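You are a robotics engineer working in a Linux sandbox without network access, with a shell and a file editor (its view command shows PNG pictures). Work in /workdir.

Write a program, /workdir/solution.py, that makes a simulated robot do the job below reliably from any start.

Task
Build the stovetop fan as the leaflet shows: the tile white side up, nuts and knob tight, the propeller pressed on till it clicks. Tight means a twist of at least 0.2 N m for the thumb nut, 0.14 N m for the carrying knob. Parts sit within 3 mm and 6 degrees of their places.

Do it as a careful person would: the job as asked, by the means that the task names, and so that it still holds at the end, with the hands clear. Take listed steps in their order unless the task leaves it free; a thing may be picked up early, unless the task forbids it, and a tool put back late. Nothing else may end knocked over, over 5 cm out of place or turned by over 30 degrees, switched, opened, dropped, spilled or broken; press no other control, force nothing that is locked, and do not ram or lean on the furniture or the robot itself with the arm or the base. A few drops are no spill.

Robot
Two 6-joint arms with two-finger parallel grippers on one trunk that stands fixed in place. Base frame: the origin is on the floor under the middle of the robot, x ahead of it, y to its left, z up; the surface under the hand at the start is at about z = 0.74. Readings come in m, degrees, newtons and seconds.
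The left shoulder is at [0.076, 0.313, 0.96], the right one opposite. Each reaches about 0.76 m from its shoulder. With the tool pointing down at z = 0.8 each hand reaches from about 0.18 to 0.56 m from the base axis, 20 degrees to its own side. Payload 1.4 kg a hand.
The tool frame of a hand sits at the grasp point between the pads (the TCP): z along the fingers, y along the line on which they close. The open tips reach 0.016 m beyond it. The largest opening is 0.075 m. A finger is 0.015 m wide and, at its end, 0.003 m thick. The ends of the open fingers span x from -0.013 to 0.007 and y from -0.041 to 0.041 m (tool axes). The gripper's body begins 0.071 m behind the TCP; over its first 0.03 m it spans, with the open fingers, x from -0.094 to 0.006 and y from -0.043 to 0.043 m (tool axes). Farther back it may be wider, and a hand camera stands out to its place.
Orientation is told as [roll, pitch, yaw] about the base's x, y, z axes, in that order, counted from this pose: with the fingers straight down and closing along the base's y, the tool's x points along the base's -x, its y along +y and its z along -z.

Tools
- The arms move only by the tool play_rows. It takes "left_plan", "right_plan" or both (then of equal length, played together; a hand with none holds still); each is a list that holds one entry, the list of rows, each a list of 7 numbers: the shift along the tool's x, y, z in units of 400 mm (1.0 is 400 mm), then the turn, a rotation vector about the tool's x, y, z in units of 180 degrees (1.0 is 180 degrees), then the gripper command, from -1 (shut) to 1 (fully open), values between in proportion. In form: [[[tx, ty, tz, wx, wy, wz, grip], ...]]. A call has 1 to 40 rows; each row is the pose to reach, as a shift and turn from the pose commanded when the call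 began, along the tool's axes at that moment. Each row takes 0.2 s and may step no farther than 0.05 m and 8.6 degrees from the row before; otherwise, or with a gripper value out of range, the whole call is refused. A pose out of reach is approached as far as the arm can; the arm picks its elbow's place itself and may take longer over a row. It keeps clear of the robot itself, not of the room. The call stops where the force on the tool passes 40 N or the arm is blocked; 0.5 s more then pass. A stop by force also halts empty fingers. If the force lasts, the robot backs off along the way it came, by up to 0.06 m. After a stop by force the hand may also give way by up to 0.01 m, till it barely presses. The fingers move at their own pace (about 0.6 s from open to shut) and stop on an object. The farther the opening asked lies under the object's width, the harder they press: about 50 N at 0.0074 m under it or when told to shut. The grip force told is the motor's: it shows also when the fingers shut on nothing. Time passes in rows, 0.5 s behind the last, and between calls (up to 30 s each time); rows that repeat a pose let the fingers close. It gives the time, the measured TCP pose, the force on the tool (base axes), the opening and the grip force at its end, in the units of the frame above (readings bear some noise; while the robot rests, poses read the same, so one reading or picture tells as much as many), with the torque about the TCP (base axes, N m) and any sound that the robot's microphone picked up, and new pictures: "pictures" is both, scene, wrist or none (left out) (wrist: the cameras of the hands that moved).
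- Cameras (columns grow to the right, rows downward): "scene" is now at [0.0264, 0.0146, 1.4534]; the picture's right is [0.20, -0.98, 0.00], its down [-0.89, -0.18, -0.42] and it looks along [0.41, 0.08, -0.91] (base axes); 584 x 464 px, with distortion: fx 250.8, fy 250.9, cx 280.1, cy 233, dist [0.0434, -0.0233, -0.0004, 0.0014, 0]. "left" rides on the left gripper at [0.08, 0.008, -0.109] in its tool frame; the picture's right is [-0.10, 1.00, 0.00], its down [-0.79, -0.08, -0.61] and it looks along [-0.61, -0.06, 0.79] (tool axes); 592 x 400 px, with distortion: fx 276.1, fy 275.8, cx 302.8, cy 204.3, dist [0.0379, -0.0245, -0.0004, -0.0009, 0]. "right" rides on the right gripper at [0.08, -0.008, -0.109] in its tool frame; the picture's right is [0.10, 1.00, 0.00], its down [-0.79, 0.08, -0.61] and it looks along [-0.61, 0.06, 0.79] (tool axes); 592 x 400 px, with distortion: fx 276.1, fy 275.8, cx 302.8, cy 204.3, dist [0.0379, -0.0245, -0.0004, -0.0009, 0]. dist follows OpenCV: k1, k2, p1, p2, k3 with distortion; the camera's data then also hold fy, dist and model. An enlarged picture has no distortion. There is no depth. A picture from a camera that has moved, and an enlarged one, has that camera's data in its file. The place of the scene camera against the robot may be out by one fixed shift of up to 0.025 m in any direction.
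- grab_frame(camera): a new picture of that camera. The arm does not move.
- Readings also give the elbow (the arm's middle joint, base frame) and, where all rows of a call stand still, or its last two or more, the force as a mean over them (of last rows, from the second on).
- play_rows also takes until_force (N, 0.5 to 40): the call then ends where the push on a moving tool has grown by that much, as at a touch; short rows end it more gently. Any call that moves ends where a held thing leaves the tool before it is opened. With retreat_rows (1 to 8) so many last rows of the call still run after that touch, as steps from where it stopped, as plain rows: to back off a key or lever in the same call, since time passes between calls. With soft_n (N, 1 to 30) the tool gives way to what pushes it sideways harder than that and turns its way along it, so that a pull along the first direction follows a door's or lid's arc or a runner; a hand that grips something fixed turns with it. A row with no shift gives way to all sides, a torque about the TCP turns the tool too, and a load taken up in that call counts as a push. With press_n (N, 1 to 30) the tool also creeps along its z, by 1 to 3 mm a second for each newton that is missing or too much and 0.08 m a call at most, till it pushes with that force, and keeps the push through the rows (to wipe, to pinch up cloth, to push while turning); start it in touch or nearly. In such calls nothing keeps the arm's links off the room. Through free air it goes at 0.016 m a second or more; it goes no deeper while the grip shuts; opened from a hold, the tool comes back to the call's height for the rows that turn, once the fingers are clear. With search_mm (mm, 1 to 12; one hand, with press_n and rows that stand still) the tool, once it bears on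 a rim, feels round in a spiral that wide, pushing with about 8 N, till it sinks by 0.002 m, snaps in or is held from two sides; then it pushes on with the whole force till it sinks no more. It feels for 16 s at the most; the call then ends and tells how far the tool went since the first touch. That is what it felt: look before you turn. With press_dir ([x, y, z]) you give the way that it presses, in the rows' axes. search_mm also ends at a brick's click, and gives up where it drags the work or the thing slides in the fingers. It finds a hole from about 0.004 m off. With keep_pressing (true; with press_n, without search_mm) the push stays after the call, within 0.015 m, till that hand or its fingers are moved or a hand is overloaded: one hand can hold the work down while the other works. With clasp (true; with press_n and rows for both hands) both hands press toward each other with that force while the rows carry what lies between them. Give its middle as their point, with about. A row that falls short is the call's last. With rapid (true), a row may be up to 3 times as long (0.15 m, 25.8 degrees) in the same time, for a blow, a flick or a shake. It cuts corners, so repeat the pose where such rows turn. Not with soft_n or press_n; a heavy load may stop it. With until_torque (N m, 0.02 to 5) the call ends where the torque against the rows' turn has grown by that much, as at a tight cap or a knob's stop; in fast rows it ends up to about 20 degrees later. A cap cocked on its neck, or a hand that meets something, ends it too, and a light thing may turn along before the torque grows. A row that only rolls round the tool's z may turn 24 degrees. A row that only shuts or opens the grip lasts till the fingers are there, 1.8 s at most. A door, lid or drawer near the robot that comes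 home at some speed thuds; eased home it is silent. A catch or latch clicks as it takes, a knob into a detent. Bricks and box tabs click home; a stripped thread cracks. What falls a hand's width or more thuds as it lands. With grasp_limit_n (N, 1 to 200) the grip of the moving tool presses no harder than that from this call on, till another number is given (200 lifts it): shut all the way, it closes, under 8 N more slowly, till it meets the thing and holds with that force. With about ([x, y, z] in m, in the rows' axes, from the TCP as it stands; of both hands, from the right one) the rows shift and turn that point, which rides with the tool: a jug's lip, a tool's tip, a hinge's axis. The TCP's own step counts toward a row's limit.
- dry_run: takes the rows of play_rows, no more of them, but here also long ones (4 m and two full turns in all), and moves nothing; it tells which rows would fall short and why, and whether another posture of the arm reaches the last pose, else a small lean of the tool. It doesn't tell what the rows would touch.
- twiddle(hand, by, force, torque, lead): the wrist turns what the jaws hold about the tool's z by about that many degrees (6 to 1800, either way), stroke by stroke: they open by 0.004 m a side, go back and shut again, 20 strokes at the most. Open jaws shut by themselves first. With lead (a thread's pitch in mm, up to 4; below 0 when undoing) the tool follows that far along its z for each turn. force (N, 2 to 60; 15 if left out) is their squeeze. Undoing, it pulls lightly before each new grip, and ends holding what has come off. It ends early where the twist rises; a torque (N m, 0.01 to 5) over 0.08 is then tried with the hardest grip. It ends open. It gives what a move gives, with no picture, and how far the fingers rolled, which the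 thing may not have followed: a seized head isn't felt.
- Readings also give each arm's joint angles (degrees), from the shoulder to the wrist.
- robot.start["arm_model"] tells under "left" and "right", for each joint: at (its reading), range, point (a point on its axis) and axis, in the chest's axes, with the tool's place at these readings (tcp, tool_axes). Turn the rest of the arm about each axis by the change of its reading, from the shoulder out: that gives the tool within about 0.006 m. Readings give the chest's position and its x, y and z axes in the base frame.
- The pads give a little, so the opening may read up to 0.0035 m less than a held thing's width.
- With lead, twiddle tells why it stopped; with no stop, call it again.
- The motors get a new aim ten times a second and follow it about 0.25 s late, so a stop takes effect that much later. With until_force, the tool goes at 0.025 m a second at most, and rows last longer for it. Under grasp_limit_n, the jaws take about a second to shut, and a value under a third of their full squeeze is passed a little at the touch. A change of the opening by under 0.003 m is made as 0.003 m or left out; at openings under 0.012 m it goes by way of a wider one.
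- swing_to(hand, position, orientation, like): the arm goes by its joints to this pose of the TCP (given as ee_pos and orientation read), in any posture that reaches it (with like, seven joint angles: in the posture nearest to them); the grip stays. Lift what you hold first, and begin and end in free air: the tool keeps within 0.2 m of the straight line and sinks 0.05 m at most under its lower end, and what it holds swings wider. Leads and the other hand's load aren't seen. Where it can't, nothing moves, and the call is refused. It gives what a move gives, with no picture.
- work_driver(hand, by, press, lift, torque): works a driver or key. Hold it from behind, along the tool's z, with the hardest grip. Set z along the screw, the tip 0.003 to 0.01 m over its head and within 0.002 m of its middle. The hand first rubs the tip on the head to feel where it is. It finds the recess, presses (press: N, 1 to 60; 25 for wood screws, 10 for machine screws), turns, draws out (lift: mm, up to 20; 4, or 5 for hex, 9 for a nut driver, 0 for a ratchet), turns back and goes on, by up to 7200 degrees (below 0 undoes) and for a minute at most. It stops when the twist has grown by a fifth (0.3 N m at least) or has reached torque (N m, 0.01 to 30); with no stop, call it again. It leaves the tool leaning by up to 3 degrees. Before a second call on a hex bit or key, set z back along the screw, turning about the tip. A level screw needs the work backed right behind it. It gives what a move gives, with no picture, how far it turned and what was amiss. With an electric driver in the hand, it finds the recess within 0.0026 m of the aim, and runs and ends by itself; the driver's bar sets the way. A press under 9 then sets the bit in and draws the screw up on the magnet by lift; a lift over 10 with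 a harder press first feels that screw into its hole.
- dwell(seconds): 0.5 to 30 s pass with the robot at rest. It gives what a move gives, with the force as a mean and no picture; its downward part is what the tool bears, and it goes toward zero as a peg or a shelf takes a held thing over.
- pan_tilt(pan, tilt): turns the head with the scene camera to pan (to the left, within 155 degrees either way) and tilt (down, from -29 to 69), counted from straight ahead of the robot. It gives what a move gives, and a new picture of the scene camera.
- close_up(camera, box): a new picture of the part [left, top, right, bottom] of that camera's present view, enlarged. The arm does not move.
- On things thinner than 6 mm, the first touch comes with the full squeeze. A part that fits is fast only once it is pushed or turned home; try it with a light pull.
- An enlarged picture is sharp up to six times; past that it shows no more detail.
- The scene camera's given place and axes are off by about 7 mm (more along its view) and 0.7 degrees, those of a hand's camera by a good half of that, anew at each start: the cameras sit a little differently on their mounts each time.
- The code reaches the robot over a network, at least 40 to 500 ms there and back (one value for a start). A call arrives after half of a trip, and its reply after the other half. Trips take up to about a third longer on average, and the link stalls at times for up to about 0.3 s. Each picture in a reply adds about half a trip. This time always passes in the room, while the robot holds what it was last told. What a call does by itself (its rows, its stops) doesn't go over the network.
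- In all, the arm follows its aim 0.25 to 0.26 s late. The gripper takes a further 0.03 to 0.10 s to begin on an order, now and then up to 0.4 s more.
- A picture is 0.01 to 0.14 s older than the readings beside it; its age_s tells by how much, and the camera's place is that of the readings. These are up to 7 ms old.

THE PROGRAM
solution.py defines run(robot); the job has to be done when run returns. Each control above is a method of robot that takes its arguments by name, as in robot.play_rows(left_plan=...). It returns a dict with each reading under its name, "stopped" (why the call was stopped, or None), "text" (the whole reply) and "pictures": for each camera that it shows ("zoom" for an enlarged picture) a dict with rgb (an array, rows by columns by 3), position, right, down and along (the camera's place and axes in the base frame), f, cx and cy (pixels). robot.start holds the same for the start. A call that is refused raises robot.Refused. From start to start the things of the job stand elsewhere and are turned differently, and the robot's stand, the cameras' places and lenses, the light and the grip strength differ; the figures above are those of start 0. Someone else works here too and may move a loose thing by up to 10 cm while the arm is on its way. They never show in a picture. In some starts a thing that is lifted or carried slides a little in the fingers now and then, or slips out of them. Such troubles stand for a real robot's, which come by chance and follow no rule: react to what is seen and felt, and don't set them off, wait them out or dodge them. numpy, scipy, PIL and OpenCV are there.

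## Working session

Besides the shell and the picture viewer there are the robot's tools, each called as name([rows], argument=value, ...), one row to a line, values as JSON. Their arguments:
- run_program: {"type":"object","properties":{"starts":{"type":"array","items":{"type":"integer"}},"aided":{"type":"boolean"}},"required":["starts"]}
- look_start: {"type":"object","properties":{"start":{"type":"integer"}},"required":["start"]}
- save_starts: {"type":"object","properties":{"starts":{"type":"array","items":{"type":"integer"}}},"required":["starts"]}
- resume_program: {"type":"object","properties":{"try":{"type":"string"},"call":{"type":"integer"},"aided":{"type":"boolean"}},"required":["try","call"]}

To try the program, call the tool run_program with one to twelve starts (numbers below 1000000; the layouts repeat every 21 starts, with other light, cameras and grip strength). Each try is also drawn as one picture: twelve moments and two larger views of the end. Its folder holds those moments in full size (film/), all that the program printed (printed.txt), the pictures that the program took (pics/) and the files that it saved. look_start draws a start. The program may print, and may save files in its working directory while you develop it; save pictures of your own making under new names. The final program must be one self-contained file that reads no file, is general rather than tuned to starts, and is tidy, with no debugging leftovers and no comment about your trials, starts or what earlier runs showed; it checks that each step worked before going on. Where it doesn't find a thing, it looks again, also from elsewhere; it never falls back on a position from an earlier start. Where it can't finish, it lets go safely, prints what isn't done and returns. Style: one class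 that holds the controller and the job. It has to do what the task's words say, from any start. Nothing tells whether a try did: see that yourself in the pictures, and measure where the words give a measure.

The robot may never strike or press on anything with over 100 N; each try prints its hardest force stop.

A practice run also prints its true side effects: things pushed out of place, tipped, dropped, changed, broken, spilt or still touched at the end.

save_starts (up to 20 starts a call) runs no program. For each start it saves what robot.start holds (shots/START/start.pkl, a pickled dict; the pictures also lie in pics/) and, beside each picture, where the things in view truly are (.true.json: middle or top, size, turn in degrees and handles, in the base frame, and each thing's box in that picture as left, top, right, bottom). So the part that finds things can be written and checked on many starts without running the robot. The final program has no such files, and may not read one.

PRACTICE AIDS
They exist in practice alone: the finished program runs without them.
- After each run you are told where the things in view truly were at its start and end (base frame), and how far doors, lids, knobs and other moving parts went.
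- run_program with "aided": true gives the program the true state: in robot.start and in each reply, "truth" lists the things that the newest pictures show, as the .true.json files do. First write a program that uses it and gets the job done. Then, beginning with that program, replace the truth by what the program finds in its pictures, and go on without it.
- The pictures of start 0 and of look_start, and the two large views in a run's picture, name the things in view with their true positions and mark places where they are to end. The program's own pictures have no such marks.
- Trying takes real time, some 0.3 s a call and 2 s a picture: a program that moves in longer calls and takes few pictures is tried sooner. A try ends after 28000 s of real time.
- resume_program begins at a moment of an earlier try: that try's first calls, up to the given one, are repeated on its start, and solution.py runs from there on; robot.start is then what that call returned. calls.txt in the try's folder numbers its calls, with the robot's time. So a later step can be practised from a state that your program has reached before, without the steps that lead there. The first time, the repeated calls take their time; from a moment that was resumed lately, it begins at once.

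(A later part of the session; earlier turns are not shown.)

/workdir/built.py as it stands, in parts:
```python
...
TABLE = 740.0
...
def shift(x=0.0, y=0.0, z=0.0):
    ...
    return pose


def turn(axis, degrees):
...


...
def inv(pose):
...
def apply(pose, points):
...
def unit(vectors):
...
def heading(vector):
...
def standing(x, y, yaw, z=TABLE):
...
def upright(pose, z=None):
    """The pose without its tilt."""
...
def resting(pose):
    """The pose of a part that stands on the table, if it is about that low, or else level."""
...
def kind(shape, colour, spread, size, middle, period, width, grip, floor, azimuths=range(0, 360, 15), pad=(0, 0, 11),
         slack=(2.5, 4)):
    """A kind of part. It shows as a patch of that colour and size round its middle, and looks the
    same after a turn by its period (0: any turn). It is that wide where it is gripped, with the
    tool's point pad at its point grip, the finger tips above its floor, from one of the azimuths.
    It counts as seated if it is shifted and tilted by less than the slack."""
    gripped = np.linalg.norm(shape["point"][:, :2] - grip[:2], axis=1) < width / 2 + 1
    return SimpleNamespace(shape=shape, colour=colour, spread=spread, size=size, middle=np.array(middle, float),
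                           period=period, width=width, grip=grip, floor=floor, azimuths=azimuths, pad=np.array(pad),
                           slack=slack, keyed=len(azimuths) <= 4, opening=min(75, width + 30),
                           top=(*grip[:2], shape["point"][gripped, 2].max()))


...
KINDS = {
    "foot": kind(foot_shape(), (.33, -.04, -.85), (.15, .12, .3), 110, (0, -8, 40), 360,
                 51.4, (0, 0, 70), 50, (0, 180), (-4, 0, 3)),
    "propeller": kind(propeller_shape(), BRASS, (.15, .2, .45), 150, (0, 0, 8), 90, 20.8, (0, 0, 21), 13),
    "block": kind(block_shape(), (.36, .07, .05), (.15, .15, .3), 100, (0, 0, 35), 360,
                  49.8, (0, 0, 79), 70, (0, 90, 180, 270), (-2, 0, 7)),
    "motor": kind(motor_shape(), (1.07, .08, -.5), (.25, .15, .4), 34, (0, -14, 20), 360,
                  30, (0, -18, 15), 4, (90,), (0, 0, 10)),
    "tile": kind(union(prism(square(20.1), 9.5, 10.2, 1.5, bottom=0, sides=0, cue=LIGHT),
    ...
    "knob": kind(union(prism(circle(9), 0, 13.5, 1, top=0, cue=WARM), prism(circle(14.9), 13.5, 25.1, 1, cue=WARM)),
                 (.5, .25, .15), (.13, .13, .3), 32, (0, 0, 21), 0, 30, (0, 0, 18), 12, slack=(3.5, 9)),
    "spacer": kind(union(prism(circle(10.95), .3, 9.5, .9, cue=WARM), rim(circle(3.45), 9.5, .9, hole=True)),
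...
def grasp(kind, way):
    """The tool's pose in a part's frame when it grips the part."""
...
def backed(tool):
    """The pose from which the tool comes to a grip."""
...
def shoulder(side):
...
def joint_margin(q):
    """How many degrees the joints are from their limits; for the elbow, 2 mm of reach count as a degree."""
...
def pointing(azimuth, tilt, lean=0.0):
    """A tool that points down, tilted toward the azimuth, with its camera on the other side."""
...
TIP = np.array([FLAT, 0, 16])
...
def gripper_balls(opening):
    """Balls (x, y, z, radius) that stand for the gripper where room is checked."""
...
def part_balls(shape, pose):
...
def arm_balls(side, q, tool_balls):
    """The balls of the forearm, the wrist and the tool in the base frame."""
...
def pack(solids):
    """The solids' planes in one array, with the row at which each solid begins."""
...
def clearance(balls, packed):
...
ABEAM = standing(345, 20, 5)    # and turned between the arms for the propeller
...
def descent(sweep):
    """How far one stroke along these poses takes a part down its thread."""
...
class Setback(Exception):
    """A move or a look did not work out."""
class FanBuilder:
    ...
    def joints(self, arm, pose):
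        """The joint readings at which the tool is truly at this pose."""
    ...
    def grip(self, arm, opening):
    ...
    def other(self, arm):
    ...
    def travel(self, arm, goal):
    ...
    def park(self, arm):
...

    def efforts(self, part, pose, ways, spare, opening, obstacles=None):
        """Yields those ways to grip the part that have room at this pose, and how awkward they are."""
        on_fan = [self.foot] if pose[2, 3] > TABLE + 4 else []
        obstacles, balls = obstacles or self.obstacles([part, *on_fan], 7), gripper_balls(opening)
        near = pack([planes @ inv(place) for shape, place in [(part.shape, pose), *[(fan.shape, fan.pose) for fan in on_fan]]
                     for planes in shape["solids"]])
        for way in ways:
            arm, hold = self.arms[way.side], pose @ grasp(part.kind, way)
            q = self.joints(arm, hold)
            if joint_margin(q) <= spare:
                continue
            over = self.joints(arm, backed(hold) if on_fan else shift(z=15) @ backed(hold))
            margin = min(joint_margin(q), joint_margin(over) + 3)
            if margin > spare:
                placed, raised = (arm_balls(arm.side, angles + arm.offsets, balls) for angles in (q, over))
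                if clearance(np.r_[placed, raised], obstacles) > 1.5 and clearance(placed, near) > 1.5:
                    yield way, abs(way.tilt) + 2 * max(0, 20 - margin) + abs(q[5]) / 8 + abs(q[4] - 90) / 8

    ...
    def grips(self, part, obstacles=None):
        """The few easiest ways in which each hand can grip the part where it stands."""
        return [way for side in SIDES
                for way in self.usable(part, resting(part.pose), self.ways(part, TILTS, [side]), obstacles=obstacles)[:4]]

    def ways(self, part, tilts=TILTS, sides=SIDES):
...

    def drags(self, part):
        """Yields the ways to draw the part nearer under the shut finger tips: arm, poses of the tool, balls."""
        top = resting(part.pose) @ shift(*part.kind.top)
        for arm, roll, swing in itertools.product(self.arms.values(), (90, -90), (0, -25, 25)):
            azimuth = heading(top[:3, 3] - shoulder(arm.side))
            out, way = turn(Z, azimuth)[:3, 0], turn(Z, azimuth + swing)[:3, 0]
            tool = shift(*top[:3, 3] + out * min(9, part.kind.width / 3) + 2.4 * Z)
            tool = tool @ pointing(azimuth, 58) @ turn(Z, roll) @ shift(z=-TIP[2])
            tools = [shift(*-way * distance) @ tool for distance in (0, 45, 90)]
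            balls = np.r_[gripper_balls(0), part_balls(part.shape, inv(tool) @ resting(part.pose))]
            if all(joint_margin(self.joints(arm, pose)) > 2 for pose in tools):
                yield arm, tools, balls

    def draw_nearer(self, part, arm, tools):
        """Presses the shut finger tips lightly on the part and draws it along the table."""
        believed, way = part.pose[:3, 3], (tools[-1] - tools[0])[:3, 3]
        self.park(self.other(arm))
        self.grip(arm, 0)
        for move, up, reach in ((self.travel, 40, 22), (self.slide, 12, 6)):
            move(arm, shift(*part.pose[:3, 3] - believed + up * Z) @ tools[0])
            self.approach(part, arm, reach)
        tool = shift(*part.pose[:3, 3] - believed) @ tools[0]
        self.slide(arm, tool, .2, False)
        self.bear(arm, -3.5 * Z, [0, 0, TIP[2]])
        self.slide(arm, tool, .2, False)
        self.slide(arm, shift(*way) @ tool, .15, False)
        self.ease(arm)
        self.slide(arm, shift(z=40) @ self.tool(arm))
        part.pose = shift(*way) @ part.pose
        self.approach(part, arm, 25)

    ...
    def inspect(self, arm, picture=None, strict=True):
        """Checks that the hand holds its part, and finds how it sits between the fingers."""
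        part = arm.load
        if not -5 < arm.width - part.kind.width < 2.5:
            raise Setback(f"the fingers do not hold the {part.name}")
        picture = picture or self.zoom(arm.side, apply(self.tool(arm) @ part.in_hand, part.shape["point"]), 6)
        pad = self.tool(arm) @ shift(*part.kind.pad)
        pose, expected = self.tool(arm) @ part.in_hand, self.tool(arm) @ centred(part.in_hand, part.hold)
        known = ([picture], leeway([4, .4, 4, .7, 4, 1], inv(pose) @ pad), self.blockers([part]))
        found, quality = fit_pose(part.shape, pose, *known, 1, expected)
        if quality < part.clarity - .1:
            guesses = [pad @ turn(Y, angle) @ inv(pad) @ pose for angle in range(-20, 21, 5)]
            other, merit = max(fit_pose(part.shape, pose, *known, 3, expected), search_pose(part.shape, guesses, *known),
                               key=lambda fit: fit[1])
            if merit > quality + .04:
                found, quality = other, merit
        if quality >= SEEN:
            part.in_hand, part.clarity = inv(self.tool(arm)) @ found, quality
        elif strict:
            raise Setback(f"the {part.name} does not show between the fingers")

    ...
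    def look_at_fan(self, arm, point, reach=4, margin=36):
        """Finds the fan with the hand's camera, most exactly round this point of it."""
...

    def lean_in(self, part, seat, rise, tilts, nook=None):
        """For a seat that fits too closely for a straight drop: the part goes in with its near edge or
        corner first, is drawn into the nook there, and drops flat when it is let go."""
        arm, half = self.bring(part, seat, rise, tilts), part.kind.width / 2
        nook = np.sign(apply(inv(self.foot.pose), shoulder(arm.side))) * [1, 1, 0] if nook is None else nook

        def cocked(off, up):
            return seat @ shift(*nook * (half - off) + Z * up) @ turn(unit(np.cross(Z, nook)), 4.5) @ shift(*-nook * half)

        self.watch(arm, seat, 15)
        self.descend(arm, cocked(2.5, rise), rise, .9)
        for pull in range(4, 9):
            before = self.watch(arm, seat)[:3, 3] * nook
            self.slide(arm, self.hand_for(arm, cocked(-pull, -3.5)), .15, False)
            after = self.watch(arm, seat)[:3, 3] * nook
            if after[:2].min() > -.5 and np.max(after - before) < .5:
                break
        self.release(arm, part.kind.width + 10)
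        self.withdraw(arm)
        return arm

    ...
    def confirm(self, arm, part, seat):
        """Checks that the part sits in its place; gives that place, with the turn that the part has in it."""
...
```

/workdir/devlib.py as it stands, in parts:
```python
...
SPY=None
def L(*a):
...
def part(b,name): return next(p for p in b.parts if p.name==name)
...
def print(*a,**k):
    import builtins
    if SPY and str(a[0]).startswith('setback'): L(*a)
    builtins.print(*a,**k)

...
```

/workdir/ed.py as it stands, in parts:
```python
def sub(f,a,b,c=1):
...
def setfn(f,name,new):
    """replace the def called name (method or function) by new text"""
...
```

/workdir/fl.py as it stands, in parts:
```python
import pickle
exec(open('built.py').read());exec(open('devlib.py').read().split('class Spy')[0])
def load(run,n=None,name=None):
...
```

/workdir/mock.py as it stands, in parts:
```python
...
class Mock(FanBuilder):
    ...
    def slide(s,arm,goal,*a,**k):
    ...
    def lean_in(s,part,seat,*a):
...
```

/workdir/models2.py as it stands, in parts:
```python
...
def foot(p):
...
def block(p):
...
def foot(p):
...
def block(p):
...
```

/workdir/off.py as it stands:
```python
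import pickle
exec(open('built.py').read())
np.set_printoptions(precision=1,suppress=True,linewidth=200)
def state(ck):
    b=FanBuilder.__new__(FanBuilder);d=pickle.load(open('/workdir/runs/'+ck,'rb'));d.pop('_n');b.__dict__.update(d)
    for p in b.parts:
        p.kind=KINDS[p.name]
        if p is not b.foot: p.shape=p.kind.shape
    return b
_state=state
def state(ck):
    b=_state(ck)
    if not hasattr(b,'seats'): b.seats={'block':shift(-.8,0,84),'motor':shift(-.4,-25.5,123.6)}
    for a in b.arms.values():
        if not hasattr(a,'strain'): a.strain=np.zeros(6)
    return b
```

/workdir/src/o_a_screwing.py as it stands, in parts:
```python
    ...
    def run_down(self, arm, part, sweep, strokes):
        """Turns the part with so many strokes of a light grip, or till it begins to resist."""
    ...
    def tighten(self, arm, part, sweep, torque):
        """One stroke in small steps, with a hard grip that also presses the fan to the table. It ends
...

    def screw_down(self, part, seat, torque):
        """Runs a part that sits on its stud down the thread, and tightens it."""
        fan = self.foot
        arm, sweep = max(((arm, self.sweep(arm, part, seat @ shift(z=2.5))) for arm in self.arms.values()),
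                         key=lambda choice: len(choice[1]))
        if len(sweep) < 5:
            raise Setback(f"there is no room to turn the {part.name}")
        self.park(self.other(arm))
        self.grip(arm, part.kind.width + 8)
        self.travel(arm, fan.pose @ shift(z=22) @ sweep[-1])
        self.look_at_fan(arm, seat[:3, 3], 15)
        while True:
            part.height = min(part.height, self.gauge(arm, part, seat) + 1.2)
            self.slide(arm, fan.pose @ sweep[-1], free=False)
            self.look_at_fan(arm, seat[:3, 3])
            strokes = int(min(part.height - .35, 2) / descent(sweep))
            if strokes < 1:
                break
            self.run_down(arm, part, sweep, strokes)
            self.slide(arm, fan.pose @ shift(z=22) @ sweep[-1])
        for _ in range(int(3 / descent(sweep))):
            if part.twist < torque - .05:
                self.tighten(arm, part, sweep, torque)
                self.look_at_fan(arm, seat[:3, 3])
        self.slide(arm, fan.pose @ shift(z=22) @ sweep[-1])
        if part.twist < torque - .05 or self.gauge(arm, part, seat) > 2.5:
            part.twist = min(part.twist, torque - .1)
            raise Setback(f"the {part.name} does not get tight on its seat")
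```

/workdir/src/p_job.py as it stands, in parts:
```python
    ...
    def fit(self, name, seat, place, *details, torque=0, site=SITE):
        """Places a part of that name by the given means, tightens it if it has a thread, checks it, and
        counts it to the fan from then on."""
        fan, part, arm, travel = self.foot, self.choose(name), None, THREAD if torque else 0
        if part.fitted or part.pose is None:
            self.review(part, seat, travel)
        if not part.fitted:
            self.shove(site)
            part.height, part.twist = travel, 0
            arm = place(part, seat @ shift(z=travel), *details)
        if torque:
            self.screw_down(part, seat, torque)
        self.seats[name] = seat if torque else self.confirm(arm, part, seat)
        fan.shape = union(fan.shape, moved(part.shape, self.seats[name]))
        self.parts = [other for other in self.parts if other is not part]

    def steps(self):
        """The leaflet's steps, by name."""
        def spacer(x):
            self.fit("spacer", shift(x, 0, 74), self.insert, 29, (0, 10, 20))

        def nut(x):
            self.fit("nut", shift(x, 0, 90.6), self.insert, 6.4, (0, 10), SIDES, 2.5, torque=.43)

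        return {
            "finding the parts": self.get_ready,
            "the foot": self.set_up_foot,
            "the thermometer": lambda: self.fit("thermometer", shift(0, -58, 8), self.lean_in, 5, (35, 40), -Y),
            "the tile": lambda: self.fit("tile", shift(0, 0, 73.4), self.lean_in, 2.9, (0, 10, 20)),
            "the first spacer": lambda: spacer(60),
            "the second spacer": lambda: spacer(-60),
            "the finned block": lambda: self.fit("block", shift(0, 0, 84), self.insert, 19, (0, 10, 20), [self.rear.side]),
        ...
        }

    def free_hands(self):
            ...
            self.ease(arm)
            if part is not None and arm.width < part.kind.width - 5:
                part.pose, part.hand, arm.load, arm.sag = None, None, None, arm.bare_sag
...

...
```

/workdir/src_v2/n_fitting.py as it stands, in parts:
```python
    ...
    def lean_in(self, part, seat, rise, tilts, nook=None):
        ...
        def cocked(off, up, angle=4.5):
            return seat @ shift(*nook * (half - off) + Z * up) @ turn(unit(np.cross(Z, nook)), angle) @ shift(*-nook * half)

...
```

```bash
cd /workdir && rm -rf src_v3 && cp -r src src_v3 && cat > t.py <<'E'
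from ed import *
A='src/o_a_screwing.py';J='src/p_job.py'
# A: motor may be met by its flange
sub('c','''         slack=(2.5, 4)):''','''         slack=(2.5, 4), widest=None):''')
sub('c','''It is that wide where it is gripped, with the
    tool's point pad at its point grip, the finger tips above its floor, from one of the azimuths.
    It counts as seated if it is shifted and tilted by less than the slack."""''','''It is that wide where it is gripped (or widest,
    if the fingers meet a flange), with the tool's point pad at its point grip, the finger tips above
    its floor, from one of the azimuths. It counts as seated if it is shifted and tilted by less
    than the slack."""''')
sub('c','''                           top=(*grip[:2], shape["point"][gripped, 2].max()))''','''                           widest=widest or width, top=shape["point"][gripped, 2].max())''')
sub('c','30, (0, -18, 15), 4, (90,), (0, 0, 10)),','30, (0, -18, 15), 4, (90,), (0, 0, 10), widest=38),')
sub('c','slack=(3.5, 9)','slack=(2.8, 9)',0)
sub('m','''        if not -5 < arm.width - part.kind.width < 2.5:''','''        if arm.width < 3 or strict and not part.kind.width - 5 < arm.width < part.kind.widest + 2.5:''')
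sub(J,'if part is not None and arm.width < part.kind.width - 5:','if part is not None and arm.width < 3:')
# C: resting
setfn('a','resting','')
for f in ('m',): 
    sub(f,'resting(part.pose)','self.resting(part)',0)
sub('m','''    def efforts(self''','''    def resting(self, part):
        """The pose of a loose part, level and, unless it lies on the fan, on the table."""
        x, y, _ = apply(inv(self.foot.pose), part.pose[:3, 3])
        on_fan = self.foot.fitted and part is not self.foot and abs(x) < 75 and -87 < y < 50
        return upright(part.pose, max(part.pose[2, 3], TABLE + 8) if on_fan else TABLE)

    def efforts(self''')
# D: hook
setfn('m','drags','''
    def drags(self, part):
        """Yields the ways to draw the part nearer, with the shut fingers sloping over its far edge: the
        arm, the poses of its tool, and the balls of all that moves."""
        pose, points = self.resting(part), part.shape["point"]
        crown = apply(pose, points[np.abs(points[:, 2] - part.kind.top) < 2])
        middle = apply(pose, [*part.kind.grip[:2], part.kind.top])
        for arm, swing, roll, tilt in itertools.product(self.arms.values(), (0, -20, 20), (90, -90), (52, 58)):
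            frame = standing(*middle[:2], heading(middle - shoulder(arm.side)) + swing, middle[2])
            along, across, _ = apply(inv(frame), crown).T
            edge = along[np.abs(across) < 8].max(initial=0)
            tool = frame @ shift(edge + 8, 0, -1.5) @ pointing(0, tilt) @ turn(Z, roll) @ shift(z=-TIP[2])
            tools = [shift(*-frame[:3, 0] * distance) @ tool for distance in (0, 35, 70)]
            if all(joint_margin(self.joints(arm, tool)) > 2 for tool in tools):
                yield arm, tools, np.r_[gripper_balls(0), part_balls(part.shape, inv(tool) @ pose)]
''')
sub('m','Presses the shut finger tips lightly on the part and draws it along the table.','Presses the shut fingers lightly on the far edge of the part and draws it along the table.')
# B: thermometer
sub('n','def lean_in(self, part, seat, rise, tilts, nook=None):','def lean_in(self, part, seat, rise, tilts, angle, level, nook=None):')
sub('n','''        """For a seat that fits too closely for a straight drop: the part goes in with its near edge or
        corner first, is drawn into the nook there, and drops flat when it is let go."""''','''        """For a seat that fits too closely for a straight drop: the part goes in cocked by the angle, with
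        its near edge or corner first. That is drawn into the nook there, aiming at this level over the
        seat, and the part drops flat when it is let go."""''')
sub('n','turn(unit(np.cross(Z, nook)), 4.5)','turn(unit(np.cross(Z, nook)), angle)')
sub('n','for pull in range(4, 9):','for pull in (4, 5, 7, 9, 11, 13):')
sub('n','cocked(-pull, -3.5)','cocked(-pull, level)')
sub(J,'self.lean_in, 5, (35, 40), -Y)','self.lean_in, 5, (35, 40), 7, 1, -Y)')
sub(J,'self.lean_in, 2.9, (0, 10, 20))','self.lean_in, 2.9, (0, 10, 20), 4.5, -3.5)')
# E: no gauge
setfn(A,'gauge','')
setfn(A,'screw_down','''
    def screw_down(self, part, seat, torque):
        """Runs a part that sits on its stud down the thread, and tightens it. Gives the arm that did it."""
        fan = self.foot
        arm, sweep = max(((arm, self.sweep(arm, part, seat @ shift(z=2.5))) for arm in self.arms.values()),
                         key=lambda choice: len(choice[1]))
        if len(sweep) < 5:
            raise Setback(f"there is no room to turn the {part.name}")
        self.park(self.other(arm))
        self.grip(arm, part.kind.width + 8)
        self.travel(arm, fan.pose @ shift(z=22) @ sweep[-1])
        self.look_at_fan(arm, seat[:3, 3], 15)
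        self.slide(arm, fan.pose @ sweep[-1], free=False)
        while part.height - .35 > descent(sweep):
            self.look_at_fan(arm, seat[:3, 3])
            self.run_down(arm, part, sweep, int(min(part.height - .35, 2) / descent(sweep)))
        for _ in range(int(3 / descent(sweep))):
            if part.twist < torque - .05:
                self.look_at_fan(arm, seat[:3, 3])
                self.tighten(arm, part, sweep, torque)
        tight, part.twist = part.twist >= torque - .05, min(part.twist, torque - .1)
        self.slide(arm, shift(z=25) @ self.tool(arm))
        if not tight:
            raise Setback(f"the {part.name} does not get tight")
        return arm
''')
sub(J,'''        if torque:
            self.screw_down(part, seat, torque)
        self.seats[name] = seat if torque else self.confirm(arm, part, seat)
''','''            if torque:
                self.confirm(arm, part, seat @ shift(z=travel))
        if torque:
            arm = self.screw_down(part, seat, torque)
        self.seats[name] = self.confirm(arm, part, seat)
''')
s=open('devlib.py').read();a=s.index('_gauge=');b=s.index('_twist=');open('devlib.py','w').write(s[:a]+s[b:])
E
python3 t.py && ./mk.sh devlib.py dev_a.py && grep -n "resting(" src/*.py | grep -v self.resting; time OMP_NUM_THREADS=1 python3 mock.py 0 2 16 2>&1 | cut -c1-400
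```

```text
src/m_handling.py:3:    def resting(self, part):
2 r cpu26 gap(85, 'foot1') clip(0, 'tile3', 'withdraw') blo:l0/45 >(540,80) kno:l60/0 >(300,160) foo:r180/0 >(345,20) the:DRAG > the:l330/40 >(340,240) spa:l195/30 >(540,280)
0 r cpu28 gap(86, 'foot1') clip(0, 'tile3', 'withdraw') mot:l90/0 >(420,120) nut:l200/20 >(420,-120) foo:r180/45 >(345,20) the:l45/45 >(540,80) kno:DRAG > kno:l105/50 >(540,440) mot:l90/0 >(420,160)
16 r cpu32 gap(92, 'block6') clip(0, 'tile3', 'withdraw') mot:r90/10 >(540,-80) foo:l0/0 >(345,20) the:l240/0 >(380,240) til:DRAG > til:l90/50 >(540,440) spa:l150/40 >(540,280) blo:l180/35 >(500,160) pro:r90/50 >(540,-320)
real	0m58.574s
user	1m26.085s
sys	0m0.231s
```

run_program(starts=[0,2,16,18,7,17,4,8,9,12,1,5], aided=true)

```text
start 0: the program ran to its end; ended at 2408 s after 1285 calls; force stops 0; side effects: none; picture: runs/069_start0/film.png
truly, at the start (base frame, m): fan foot middle [0.605, 0.02, 0.791], turned -178.0 degrees; round thermometer middle [0.696, 0.173, 0.747], turned -50.0 degrees; thermo tile middle [0.322, 0.418, 0.745], turned -35.0 degrees; finned block middle [0.577, 0.395, 0.79], turned 45.0 degrees; fan motor middle [0.361, 0.083, 0.755], turned -63.0 degrees; insulating spacer middle [0.545, 0.228, 0.745], turned -2.0 degrees; insulating spacer middle [0.414, 0.299, 0.745], turned -24.0 degrees; thumb nut middle [0.404, -0.087, 0.747], turned 116.0 degrees; thumb nut middle [0.371, -0.225, 0.747], turned -102.0 degrees; carrying knob middle [0.753, 0.48, 0.754], turned -85.0 degrees; propeller middle [0.512, -0.232, 0.755], turned -3.0 degrees
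truly, at the end (base frame, m): fan foot middle [0.352, 0.01, 0.791], turned -54.0 degrees; round thermometer middle [0.321, -0.014, 0.755], turned -129.0 degrees; thermo tile middle [0.367, 0.02, 0.819], turned -144.0 degrees; finned block middle [0.364, 0.018, 0.874], turned -54.0 degrees; fan motor middle [0.329, -0.009, 0.878], turned -54.0 degrees; thumb nut middle [0.332, 0.069, 0.838], turned -137.0 degrees; thumb nut middle [0.403, -0.028, 0.838], turned -169.0 degrees; carrying knob middle [0.367, 0.02, 0.93], turned -154.0 degrees; propeller middle [0.512, -0.232, 0.755], turned -3.0 degrees
setback: the left arm was stopped: stopped in row 7 (left hand): the held thing left the tool; the commanded pose is now the measured one
setback: the spacer does not show between the fingers
setback: no hand can move the fan
setback: no hand can move the fan
setback: no hand can move the fan
setback: no hand can move the fan
setback: no hand can move the fan
setback: no hand can move the fan
FAILED the propeller

start 2: the program ran to its end; ended at 2246 s after 1301 calls; force stops 0; side effects: none; picture: runs/069_start2/film.png
truly, at the start (base frame, m): fan foot middle [0.356, -0.014, 0.791], turned 142.0 degrees; round thermometer middle [0.756, 0.263, 0.747], turned 29.0 degrees; thermo tile middle [0.461, 0.175, 0.745], turned -151.0 degrees; finned block middle [0.615, 0.036, 0.79], turned -1.0 degrees; fan motor middle [0.551, -0.128, 0.755], turned -112.0 degrees; insulating spacer middle [0.395, 0.201, 0.745], turned 48.0 degrees; insulating spacer middle [0.622, 0.267, 0.745], turned 167.0 degrees; thumb nut middle [0.389, -0.324, 0.747], turned -48.0 degrees; thumb nut middle [0.409, -0.166, 0.747], turned -136.0 degrees; carrying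 knob middle [0.342, 0.163, 0.754], turned -82.0 degrees; propeller middle [0.576, -0.281, 0.755], turned -107.0 degrees
truly, at the end (base frame, m): fan foot middle [0.339, 0.02, 0.791], turned -50.0 degrees; round thermometer middle [0.31, -0.006, 0.755], turned 75.0 degrees; thermo tile middle [0.353, 0.032, 0.819], turned 130.0 degrees; finned block middle [0.35, 0.03, 0.874], turned -49.0 degrees; fan motor middle [0.317, 0.001, 0.878], turned -49.0 degrees; insulating spacer middle [0.392, -0.013, 0.819], turned -74.0 degrees; thumb nut middle [0.392, -0.014, 0.838], turned -62.0 degrees; thumb nut middle [0.314, 0.077, 0.838], turned -74.0 degrees; carrying knob middle [0.353, 0.032, 0.93], turned -176.0 degrees; propeller middle [0.576, -0.281, 0.755], turned -107.0 degrees
setback: no hand can move the fan
setback: no hand can move the fan
setback: no hand can move the fan
setback: no hand can move the fan
setback: no hand can move the fan
setback: no hand can move the fan
FAILED the propeller

start 16: the program ran to its end; ended at 2208 s after 1321 calls; force stops 0; side effects: none; picture: runs/069_start16/film.png
truly, at the start (base frame, m): fan foot middle [0.412, 0.128, 0.791], turned -35.0 degrees; round thermometer middle [0.457, 0.362, 0.747], turned 119.0 degrees; thermo tile middle [0.762, 0.379, 0.745], turned -59.0 degrees; finned block middle [0.62, 0.158, 0.79], turned 179.0 degrees; fan motor middle [0.401, -0.014, 0.755], turned -62.0 degrees; insulating spacer middle [0.664, 0.273, 0.745], turned -164.0 degrees; insulating spacer middle [0.533, 0.353, 0.745], turned -90.0 degrees; thumb nut middle [0.458, -0.09, 0.747], turned 153.0 degrees; thumb nut middle [0.531, -0.249, 0.747], turned 81.0 degrees; carrying knob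 middle [0.5, 0.5, 0.754], turned -60.0 degrees; propeller middle [0.728, -0.3, 0.755], turned -96.0 degrees
truly, at the end (base frame, m): fan foot middle [0.333, 0.017, 0.791], turned -44.0 degrees; round thermometer middle [0.305, -0.011, 0.755], turned 107.0 degrees; thermo tile middle [0.345, 0.03, 0.819], turned -135.0 degrees; finned block middle [0.344, 0.027, 0.874], turned -44.0 degrees; fan motor middle [0.313, -0.005, 0.878], turned -44.0 degrees; insulating spacer middle [0.389, -0.011, 0.819], turned -149.0 degrees; thumb nut middle [0.303, 0.072, 0.838], turned -115.0 degrees; thumb nut middle [0.389, -0.012, 0.838], turned 118.0 degrees; carrying knob middle [0.346, 0.029, 0.93], turned -120.0 degrees; propeller middle [0.728, -0.3, 0.755], turned -96.0 degrees
setback: the tile does not sit in its place
setback: no hand can move the fan
setback: no hand can move the fan
setback: no hand can move the fan
setback: no hand can move the fan
setback: no hand can move the fan
setback: no hand can move the fan
FAILED the propeller

start 18: the program ran to its end; ended at 2414 s after 1474 calls; force stops 0; side effects: none; picture: runs/069_start18/film.png
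truly, at the start (base frame, m): fan foot middle [0.627, -0.033, 0.791], turned 7.0 degrees; round thermometer middle [0.591, 0.318, 0.747], turned 136.0 degrees; thermo tile middle [0.444, 0.234, 0.745], turned -140.0 degrees; finned block middle [0.571, 0.162, 0.79], turned -67.0 degrees; fan motor middle [0.468, -0.042, 0.755], turned -52.0 degrees; insulating spacer middle [0.691, 0.262, 0.745], turned -103.0 degrees; insulating spacer middle [0.705, 0.171, 0.745], turned -102.0 degrees; thumb nut middle [0.506, 0.028, 0.747], turned 130.0 degrees; thumb nut middle [0.385, -0.018, 0.747], turned -160.0 degrees; carrying knob middle [0.351, 0.306, 0.754], turned -156.0 degrees; propeller middle [0.533, -0.253, 0.755], turned -57.0 degrees
truly, at the end (base frame, m): fan foot middle [0.355, -0.019, 0.791], turned -48.0 degrees; round thermometer middle [0.325, -0.046, 0.755], turned 163.0 degrees; thermo tile middle [0.368, -0.007, 0.819], turned 132.0 degrees; finned block middle [0.365, -0.009, 0.874], turned -48.0 degrees; fan motor middle [0.332, -0.039, 0.878], turned -48.0 degrees; insulating spacer middle [0.327, 0.038, 0.819], turned 114.0 degrees; thumb nut middle [0.328, 0.038, 0.838], turned -45.0 degrees; thumb nut middle [0.409, -0.051, 0.838], turned 146.0 degrees; carrying knob middle [0.367, -0.007, 0.93], turned -8.0 degrees; propeller middle [0.533, -0.253, 0.755], turned -57.0 degrees
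setback: the spacer does not sit in its place
setback: the motor is not where it was
setback: no hand can move the fan
setback: no hand can move the fan
setback: no hand can move the fan
setback: no hand can move the fan
setback: no hand can move the fan
setback: no hand can move the fan
FAILED the propeller

start 7: the program ran to its end; ended at 1930 s after 1465 calls; force stops 0; side effects: none; picture: runs/069_start7/film.png
truly, at the start (base frame, m): fan foot middle [0.452, 0.104, 0.791], turned 143.0 degrees; round thermometer middle [0.401, 0.456, 0.747], turned -134.0 degrees; thermo tile middle [0.301, 0.206, 0.745], turned 177.0 degrees; finned block middle [0.645, 0.198, 0.79], turned -134.0 degrees; fan motor middle [0.477, -0.047, 0.755], turned -91.0 degrees; insulating spacer middle [0.333, 0.455, 0.745], turned 70.0 degrees; insulating spacer middle [0.395, 0.237, 0.745], turned -168.0 degrees; thumb nut middle [0.661, 0.011, 0.747], turned 174.0 degrees; thumb nut middle [0.414, -0.036, 0.747], turned -51.0 degrees; carrying knob middle [0.558, 0.383, 0.754], turned 30.0 degrees; propeller middle [0.562, -0.187, 0.755], turned -77.0 degrees
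truly, at the end (base frame, m): fan foot middle [0.327, 0.015, 0.791], turned -44.0 degrees; round thermometer middle [0.3, -0.014, 0.755], turned -123.0 degrees; thermo tile middle [0.339, 0.029, 0.819], turned 136.0 degrees; finned block middle [0.338, 0.026, 0.874], turned -44.0 degrees; fan motor middle [0.497, -0.048, 0.755], turned 1.0 degrees; insulating spacer middle [0.295, 0.07, 0.819], turned -3.0 degrees; insulating spacer middle [0.382, -0.012, 0.819], turned 63.0 degrees; thumb nut middle [0.458, -0.105, 0.747], turned 101.0 degrees; thumb nut middle [0.296, 0.07, 0.838], turned 1.0 degrees; carrying knob middle [0.558, 0.383, 0.754], turned 30.0 degrees; propeller middle [0.562, -0.187, 0.755], turned -77.0 degrees
setback: the nut does not show between the fingers
setback: the nut does not show between the fingers
setback: the nut does not show between the fingers
setback: the nut does not show between the fingers
setback: the nut does not show between the fingers
setback: the nut does not show between the fingers
setback: the nut does not show between the fingers
setback: the nut does not show between the fingers
FAILED the second thumb nut

start 17: the program ran to its end; ended at 2009 s after 1210 calls; force stops 0; side effects: none; picture: runs/069_start17/film.png
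truly, at the start (base frame, m): fan foot middle [0.609, -0.14, 0.791], turned -100.0 degrees; round thermometer middle [0.416, 0.021, 0.747], turned 6.0 degrees; thermo tile middle [0.361, -0.102, 0.745], turned 52.0 degrees; finned block middle [0.632, 0.171, 0.79], turned 132.0 degrees; fan motor middle [0.476, -0.207, 0.755], turned -119.0 degrees; insulating spacer middle [0.489, 0.199, 0.745], turned 163.0 degrees; insulating spacer middle [0.655, 0.06, 0.745], turned -10.0 degrees; thumb nut middle [0.555, -0.021, 0.747], turned 4.0 degrees; thumb nut middle [0.389, -0.285, 0.747], turned -6.0 degrees; carrying knob middle [0.476, -0.015, 0.754], turned 62.0 degrees; propeller middle [0.538, -0.365, 0.755], turned -42.0 degrees
truly, at the end (base frame, m): fan foot middle [0.314, 0.002, 0.791], turned -48.0 degrees; round thermometer middle [0.285, -0.024, 0.755], turned 46.0 degrees; finned block middle [0.326, 0.013, 0.874], turned -48.0 degrees; fan motor middle [0.467, -0.215, 0.755], turned -133.0 degrees; insulating spacer middle [0.369, -0.031, 0.819], turned -9.0 degrees; thumb nut middle [0.288, 0.059, 0.838], turned 102.0 degrees; thumb nut middle [0.368, -0.03, 0.838], turned -37.0 degrees; carrying knob middle [0.449, 0.039, 0.754], turned 108.0 degrees; propeller middle [0.538, -0.365, 0.755], turned -42.0 degrees
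setback: the block does not show at the fan
setback: the knob is not where it was
setback: the knob is not where it was
setback: the knob is not where it was
setback: the knob is not where it was
setback: the knob is not where it was
setback: the knob is not where it was
FAILED the knob

start 4: the program ran to its end; ended at 1849 s after 1118 calls; force stops 0; side effects: none; picture: runs/069_start4/film.png
truly, at the start (base frame, m): fan foot middle [0.456, 0.001, 0.791], turned -179.0 degrees; round thermometer middle [0.489, 0.153, 0.747], turned 2.0 degrees; thermo tile middle [0.633, 0.342, 0.745], turned 94.0 degrees; finned block middle [0.636, 0.094, 0.79], turned 56.0 degrees; fan motor middle [0.601, -0.06, 0.755], turned -95.0 degrees; insulating spacer middle [0.514, 0.382, 0.745], turned -63.0 degrees; insulating spacer middle [0.435, 0.259, 0.745], turned -33.0 degrees; thumb nut middle [0.283, -0.239, 0.747], turned 164.0 degrees; thumb nut middle [0.376, -0.226, 0.747], turned -164.0 degrees; carrying knob middle [0.54, 0.217, 0.754], turned -149.0 degrees; propeller middle [0.547, -0.236, 0.755], turned -109.0 degrees
truly, at the end (base frame, m): fan foot middle [0.331, 0.012, 0.791], turned -48.0 degrees; round thermometer middle [0.303, -0.014, 0.755], turned -18.0 degrees; thermo tile middle [0.345, 0.025, 0.819], turned 42.0 degrees; finned block middle [0.343, 0.022, 0.874], turned -48.0 degrees; fan motor middle [0.31, -0.008, 0.878], turned -48.0 degrees; insulating spacer middle [0.305, 0.068, 0.819], turned -65.0 degrees; insulating spacer middle [0.385, -0.019, 0.819], turned -161.0 degrees; thumb nut middle [0.385, -0.02, 0.838], turned 110.0 degrees; thumb nut middle [0.305, 0.069, 0.838], turned -97.0 degrees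; carrying knob middle [0.345, 0.025, 0.93], turned 174.0 degrees; propeller middle [0.547, -0.236, 0.755], turned -109.0 degrees
setback: the left arm was stopped: stopped in row 7 (left hand): the held thing left the tool; the commanded pose is now the measured one
setback: the right arm was stopped: stopped in row 5 (right hand): the held thing left the tool; the commanded pose is now the measured one
setback: no hand can move the fan
setback: no hand can move the fan
setback: no hand can move the fan
setback: no hand can move the fan
setback: no hand can move the fan
setback: no hand can move the fan
FAILED the propeller

start 8: the program ran to its end; ended at 2033 s after 1198 calls; force stops 0; side effects: none; picture: runs/069_start8/film.png
truly, at the start (base frame, m): fan foot middle [0.461, 0.035, 0.791], turned -168.0 degrees; round thermometer middle [0.45, 0.301, 0.747], turned 53.0 degrees; thermo tile middle [0.619, -0.054, 0.745], turned -114.0 degrees; finned block middle [0.741, 0.372, 0.79], turned -10.0 degrees; fan motor middle [0.458, -0.14, 0.755], turned -108.0 degrees; insulating spacer middle [0.474, 0.208, 0.745], turned -70.0 degrees; insulating spacer middle [0.596, 0.293, 0.745], turned 28.0 degrees; thumb nut middle [0.548, -0.119, 0.747], turned 11.0 degrees; thumb nut middle [0.323, -0.047, 0.747], turned -25.0 degrees; carrying knob middle [0.545, 0.391, 0.754], turned 33.0 degrees; propeller middle [0.578, -0.266, 0.755], turned 1.0 degrees
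truly, at the end (base frame, m): fan foot middle [0.328, 0.008, 0.791], turned -47.0 degrees; round thermometer middle [0.299, -0.018, 0.755], turned 57.0 degrees; thermo tile middle [0.341, 0.021, 0.819], turned -47.0 degrees; finned block middle [0.339, 0.018, 0.874], turned -48.0 degrees; fan motor middle [0.306, -0.012, 0.878], turned -48.0 degrees; insulating spacer middle [0.382, -0.023, 0.819], turned 153.0 degrees; insulating spacer middle [0.301, 0.064, 0.819], turned -11.0 degrees; thumb nut middle [0.382, -0.023, 0.838], turned -28.0 degrees; thumb nut middle [0.301, 0.065, 0.838], turned 25.0 degrees; carrying knob middle [0.341, 0.02, 0.93], turned -29.0 degrees; propeller middle [0.578, -0.266, 0.755], turned 1.0 degrees
setback: the tile is not where it was
setback: no hand can move the fan
setback: no hand can move the fan
setback: no hand can move the fan
setback: no hand can move the fan
setback: no hand can move the fan
setback: no hand can move the fan
FAILED the propeller

start 9: the program ran to its end; ended at 1294 s after 676 calls; force stops 0; side effects: none; picture: runs/069_start9/film.png
truly, at the start (base frame, m): fan foot middle [0.523, -0.111, 0.791], turned 174.0 degrees; round thermometer middle [0.268, 0.156, 0.747], turned 48.0 degrees; thermo tile middle [0.448, 0.078, 0.745], turned 49.0 degrees; finned block middle [0.499, 0.37, 0.79], turned -145.0 degrees; fan motor middle [0.41, -0.233, 0.755], turned -77.0 degrees; insulating spacer middle [0.409, -0.013, 0.745], turned 26.0 degrees; insulating spacer middle [0.445, 0.162, 0.745], turned -119.0 degrees; thumb nut middle [0.604, -0.277, 0.747], turned 68.0 degrees; thumb nut middle [0.454, -0.399, 0.747], turned 133.0 degrees; carrying knob middle [0.607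, 0.121, 0.754], turned 156.0 degrees; propeller middle [0.571, -0.43, 0.755], turned -89.0 degrees
truly, at the end (base frame, m): fan foot middle [0.336, 0.002, 0.791], turned -46.0 degrees; round thermometer middle [0.308, -0.025, 0.755], turned 36.0 degrees; thermo tile middle [0.348, 0.015, 0.819], turned 45.0 degrees; finned block middle [0.564, 0.231, 0.769], turned -113.0 degrees; fan motor middle [0.41, -0.233, 0.755], turned -77.0 degrees; insulating spacer middle [0.307, 0.057, 0.819], turned 43.0 degrees; insulating spacer middle [0.392, -0.027, 0.819], turned 120.0 degrees; thumb nut middle [0.604, -0.277, 0.747], turned 68.0 degrees; thumb nut middle [0.454, -0.399, 0.747], turned 133.0 degrees; carrying knob middle [0.607, 0.121, 0.754], turned 156.0 degrees; propeller middle [0.571, -0.43, 0.755], turned -89.0 degrees
setback: the spacer is not where it was
setback: the left arm was stopped: stopped in row 15 (left hand): the held thing left the tool; the commanded pose is now the measured one
setback: the block is not to be seen
setback: the block is not to be seen
setback: the block is not to be seen
setback: the block is not to be seen
setback: the block is not to be seen
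FAILED the finned block

start 12: the program ran to its end; ended at 1665 s after 1130 calls; force stops 0; side effects: none; picture: runs/069_start12/film.png
truly, at the start (base frame, m): fan foot middle [0.562, 0.116, 0.791], turned 84.0 degrees; round thermometer middle [0.568, -0.069, 0.747], turned 101.0 degrees; thermo tile middle [0.444, 0.334, 0.745], turned 161.0 degrees; finned block middle [0.534, 0.302, 0.79], turned -79.0 degrees; fan motor middle [0.466, -0.032, 0.755], turned -64.0 degrees; insulating spacer middle [0.642, 0.436, 0.745], turned -53.0 degrees; insulating spacer middle [0.417, 0.046, 0.745], turned 29.0 degrees; thumb nut middle [0.39, -0.29, 0.747], turned 2.0 degrees; thumb nut middle [0.66, -0.119, 0.747], turned -58.0 degrees; carrying knob middle [0.573, 0.423, 0.754], turned -103.0 degrees; propeller middle [0.524, -0.253, 0.755], turned 163.0 degrees
truly, at the end (base frame, m): fan foot middle [0.329, 0.009, 0.791], turned -47.0 degrees; round thermometer middle [0.3, -0.017, 0.755], turned 126.0 degrees; finned block middle [0.341, 0.02, 0.874], turned -47.0 degrees; fan motor middle [0.484, -0.056, 0.755], turned -40.0 degrees; insulating spacer middle [0.302, 0.066, 0.819], turned -114.0 degrees; insulating spacer middle [0.383, -0.021, 0.819], turned -87.0 degrees; thumb nut middle [0.345, -0.398, 0.747], turned -8.0 degrees; thumb nut middle [0.302, 0.066, 0.838], turned -60.0 degrees; carrying knob middle [0.573, 0.423, 0.754], turned -103.0 degrees; propeller middle [0.524, -0.253, 0.755], turned 163.0 degrees
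setback: the tile does not sit in its place
setback: the right arm was stopped: stopped in row 9 (right hand): the held thing left the tool; the commanded pose is now the measured one
setback: the nut does not show between the fingers
setback: the nut does not show between the fingers
setback: the nut does not show between the fingers
setback: the nut does not show between the fingers
setback: the nut does not show between the fingers
setback: the nut does not show between the fingers
FAILED the second thumb nut

start 1: the program ran to its end; ended at 2850 s after 1437 calls; force stops 0; side effects: none; picture: runs/069_start1/film.png
truly, at the start (base frame, m): fan foot middle [0.314, -0.025, 0.791], turned -60.0 degrees; round thermometer middle [0.57, -0.135, 0.747], turned -151.0 degrees; thermo tile middle [0.479, 0.093, 0.745], turned -38.0 degrees; finned block middle [0.587, 0.217, 0.79], turned -105.0 degrees; fan motor middle [0.453, -0.207, 0.755], turned -101.0 degrees; insulating spacer middle [0.545, 0.029, 0.745], turned 3.0 degrees; insulating spacer middle [0.477, 0.157, 0.745], turned 69.0 degrees; thumb nut middle [0.508, -0.279, 0.747], turned -176.0 degrees; thumb nut middle [0.381, -0.318, 0.747], turned 40.0 degrees; carrying knob middle [0.672, -0.027, 0.754], turned -23.0 degrees; propeller middle [0.539, -0.455, 0.755], turned 47.0 degrees
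truly, at the end (base frame, m): fan foot middle [0.357, 0.006, 0.791], turned 3.0 degrees; round thermometer middle [0.359, -0.034, 0.755], turned -72.0 degrees; thermo tile middle [0.355, 0.024, 0.819], turned -87.0 degrees; finned block middle [0.356, 0.021, 0.874], turned 4.0 degrees; fan motor middle [0.359, -0.023, 0.878], turned 4.0 degrees; insulating spacer middle [0.296, 0.021, 0.819], turned 32.0 degrees; insulating spacer middle [0.416, 0.027, 0.819], turned -169.0 degrees; thumb nut middle [0.296, 0.021, 0.838], turned -53.0 degrees; carrying knob middle [0.356, 0.024, 0.93], turned -1.0 degrees; propeller middle [0.518, -0.47, 0.755], turned -117.0 degrees
setback: the block is not where it was
setback: the nut does not show between the fingers
setback: the nut does not show between the fingers
setback: no hand can move the fan
setback: the fan does not show
setback: the fan does not show
setback: the fan does not show
setback: the fan does not show
setback: the fan does not show
FAILED the propeller

start 5: the program ran to its end; ended at 2164 s after 1384 calls; force stops 0; side effects: none; picture: runs/069_start5/film.png
truly, at the start (base frame, m): fan foot middle [0.544, -0.114, 0.791], turned -98.0 degrees; round thermometer middle [0.675, -0.061, 0.747], turned -18.0 degrees; thermo tile middle [0.55, 0.313, 0.745], turned 97.0 degrees; finned block middle [0.736, 0.172, 0.79], turned -101.0 degrees; fan motor middle [0.513, -0.245, 0.755], turned -71.0 degrees; insulating spacer middle [0.465, 0.054, 0.745], turned 142.0 degrees; insulating spacer middle [0.393, 0.096, 0.745], turned -37.0 degrees; thumb nut middle [0.394, -0.095, 0.747], turned -74.0 degrees; thumb nut middle [0.696, -0.179, 0.747], turned -12.0 degrees; carrying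 knob middle [0.482, 0.348, 0.754], turned 44.0 degrees; propeller middle [0.536, -0.502, 0.755], turned 27.0 degrees
truly, at the end (base frame, m): fan foot middle [0.339, 0.013, 0.791], turned -48.0 degrees; round thermometer middle [0.31, -0.013, 0.755], turned 43.0 degrees; thermo tile middle [0.353, 0.025, 0.819], turned 42.0 degrees; finned block middle [0.351, 0.023, 0.874], turned -47.0 degrees; fan motor middle [0.318, -0.006, 0.878], turned -47.0 degrees; insulating spacer middle [0.312, 0.069, 0.819], turned -115.0 degrees; insulating spacer middle [0.393, -0.019, 0.819], turned -152.0 degrees; thumb nut middle [0.313, 0.07, 0.838], turned 67.0 degrees; thumb nut middle [0.393, -0.019, 0.838], turned -138.0 degrees; carrying knob middle [0.353, 0.026, 0.93], turned -4.0 degrees; propeller middle [0.536, -0.502, 0.755], turned 27.0 degrees
setback: the left arm was stopped: stopped in row 7 (left hand): the held thing left the tool; the commanded pose is now the measured one
setback: the block is not where it was
setback: the nut does not show between the fingers
setback: no hand can move the fan
setback: no hand can move the fan
setback: no hand can move the fan
setback: no hand can move the fan
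setback: no hand can move the fan
setback: no hand can move the fan
FAILED the propeller
```

```bash
cd /workdir && python3 - <<'E'
s=open('devlib.py').read()
s=s.replace("""    if SPY and str(a[0]).startswith('setback'): L(*a)
    builtins.print(*a,**k)""","""    if SPY and str(a[0]).startswith('setback'): L(*a)
    else: builtins.print(*a,**k)""")
open('devlib.py','w').write(s)
E
cat > t.py <<'E'
from off import *
import off
for st in (0,2,16,4,8,5,1):
    b=state(f'069_start{st}/s10.pkl');b.block.kind=KINDS['block'];b.block.shape=b.block.kind.shape
    part,seat,fan=b.block,b.seats['block'],b.foot
    print(st,fan.pose[:3,3],[p.name for p in b.parts])
    for way in [w for w in b.ways(part,(0,20)) if w.azimuth%180]:
        o=[]
        for pose in (fan.pose@seat,ABEAM@seat):
            arm=b.arms[way.side];hold=pose@grasp(part.kind,way);q=b.joints(arm,hold)
            near=pack([pl@inv(place) for shape,place in [(part.shape,pose),(fan.shape,fan.pose)] for pl in shape['solids']])
            o+=[round(joint_margin(q)),round(joint_margin(b.joints(arm,backed(hold)))),round(clearance(arm_balls(arm.side,q+arm.offsets,gripper_balls(75)),near),1)]
        if o[0]>-10: print('  ',tuple(way),o)
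E
python3 t.py | head -30
```

```text
0 [363.9  31.2 742.6] ['foot', 'propeller']
   ('left', 90, 0) [16, 7, 13.6, -26, -26, -9.5]
   ('left', 90, 20) [19, 10, 13.6, -34, -34, -10.4]
   ('left', 270, 0) [18, 9, 13.6, 14, 5, -8.4]
   ('left', 270, 20) [9, 0, 13.6, 36, 28, -10.4]
   ('right', 90, 0) [-1, -19, 13.6, 6, -4, -9.5]
   ('right', 90, 20) [36, 28, 13.6, 29, 21, -10.4]
2 [347.7  31.4 740.9] ['foot', 'propeller']
   ('left', 90, 0) [16, 8, 13.6, -24, -24, -0.3]
   ('left', 90, 20) [18, 9, 13.6, -32, -32, -0.3]
   ('left', 270, 0) [17, 9, 13.6, 12, 3, -0.2]
   ('left', 270, 20) [12, 2, 13.6, 35, 26, -0.2]
   ('right', 90, 0) [3, -12, 13.6, 9, -2, -0.3]
   ('right', 90, 20) [38, 31, 13.6, 31, 23, -0.3]
16 [353.9  28.7 739.9] ['foot', 'propeller']
   ('left', 90, 0) [14, 6, 13.6, -23, -23, -2.9]
   ('left', 90, 20) [13, 4, 13.6, -31, -32, -4.5]
   ('left', 270, 0) [15, 6, 13.6, 11, 2, -2.5]
   ('left', 270, 20) [12, 3, 13.6, 33, 25, -4.6]
   ('right', 90, 0) [0, -14, 13.6, 5, -5, -2.9]
   ('right', 90, 20) [36, 28, 13.6, 28, 20, -4.5]
4 [347.6  25.9 741.3] ['foot', 'propeller']
   ('left', 90, 0) [14, 6, 13.6, -26, -26, -0.1]
   ('left', 90, 20) [14, 5, 13.6, -34, -35, -0.0]
   ('left', 270, 0) [15, 6, 13.6, 11, 2, 0.0]
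   ('left', 270, 20) [11, 2, 13.6, 33, 25, 0.6]
   ('right', 90, 0) [3, -9, 13.6, 7, -4, -0.1]
   ('right', 90, 20) [38, 30, 13.6, 29, 21, -0.0]
8 [351.2  22.7 739.8] ['foot', 'propeller']
   ('left', 90, 0) [14, 6, 13.6, -25, -25, -1.9]
```

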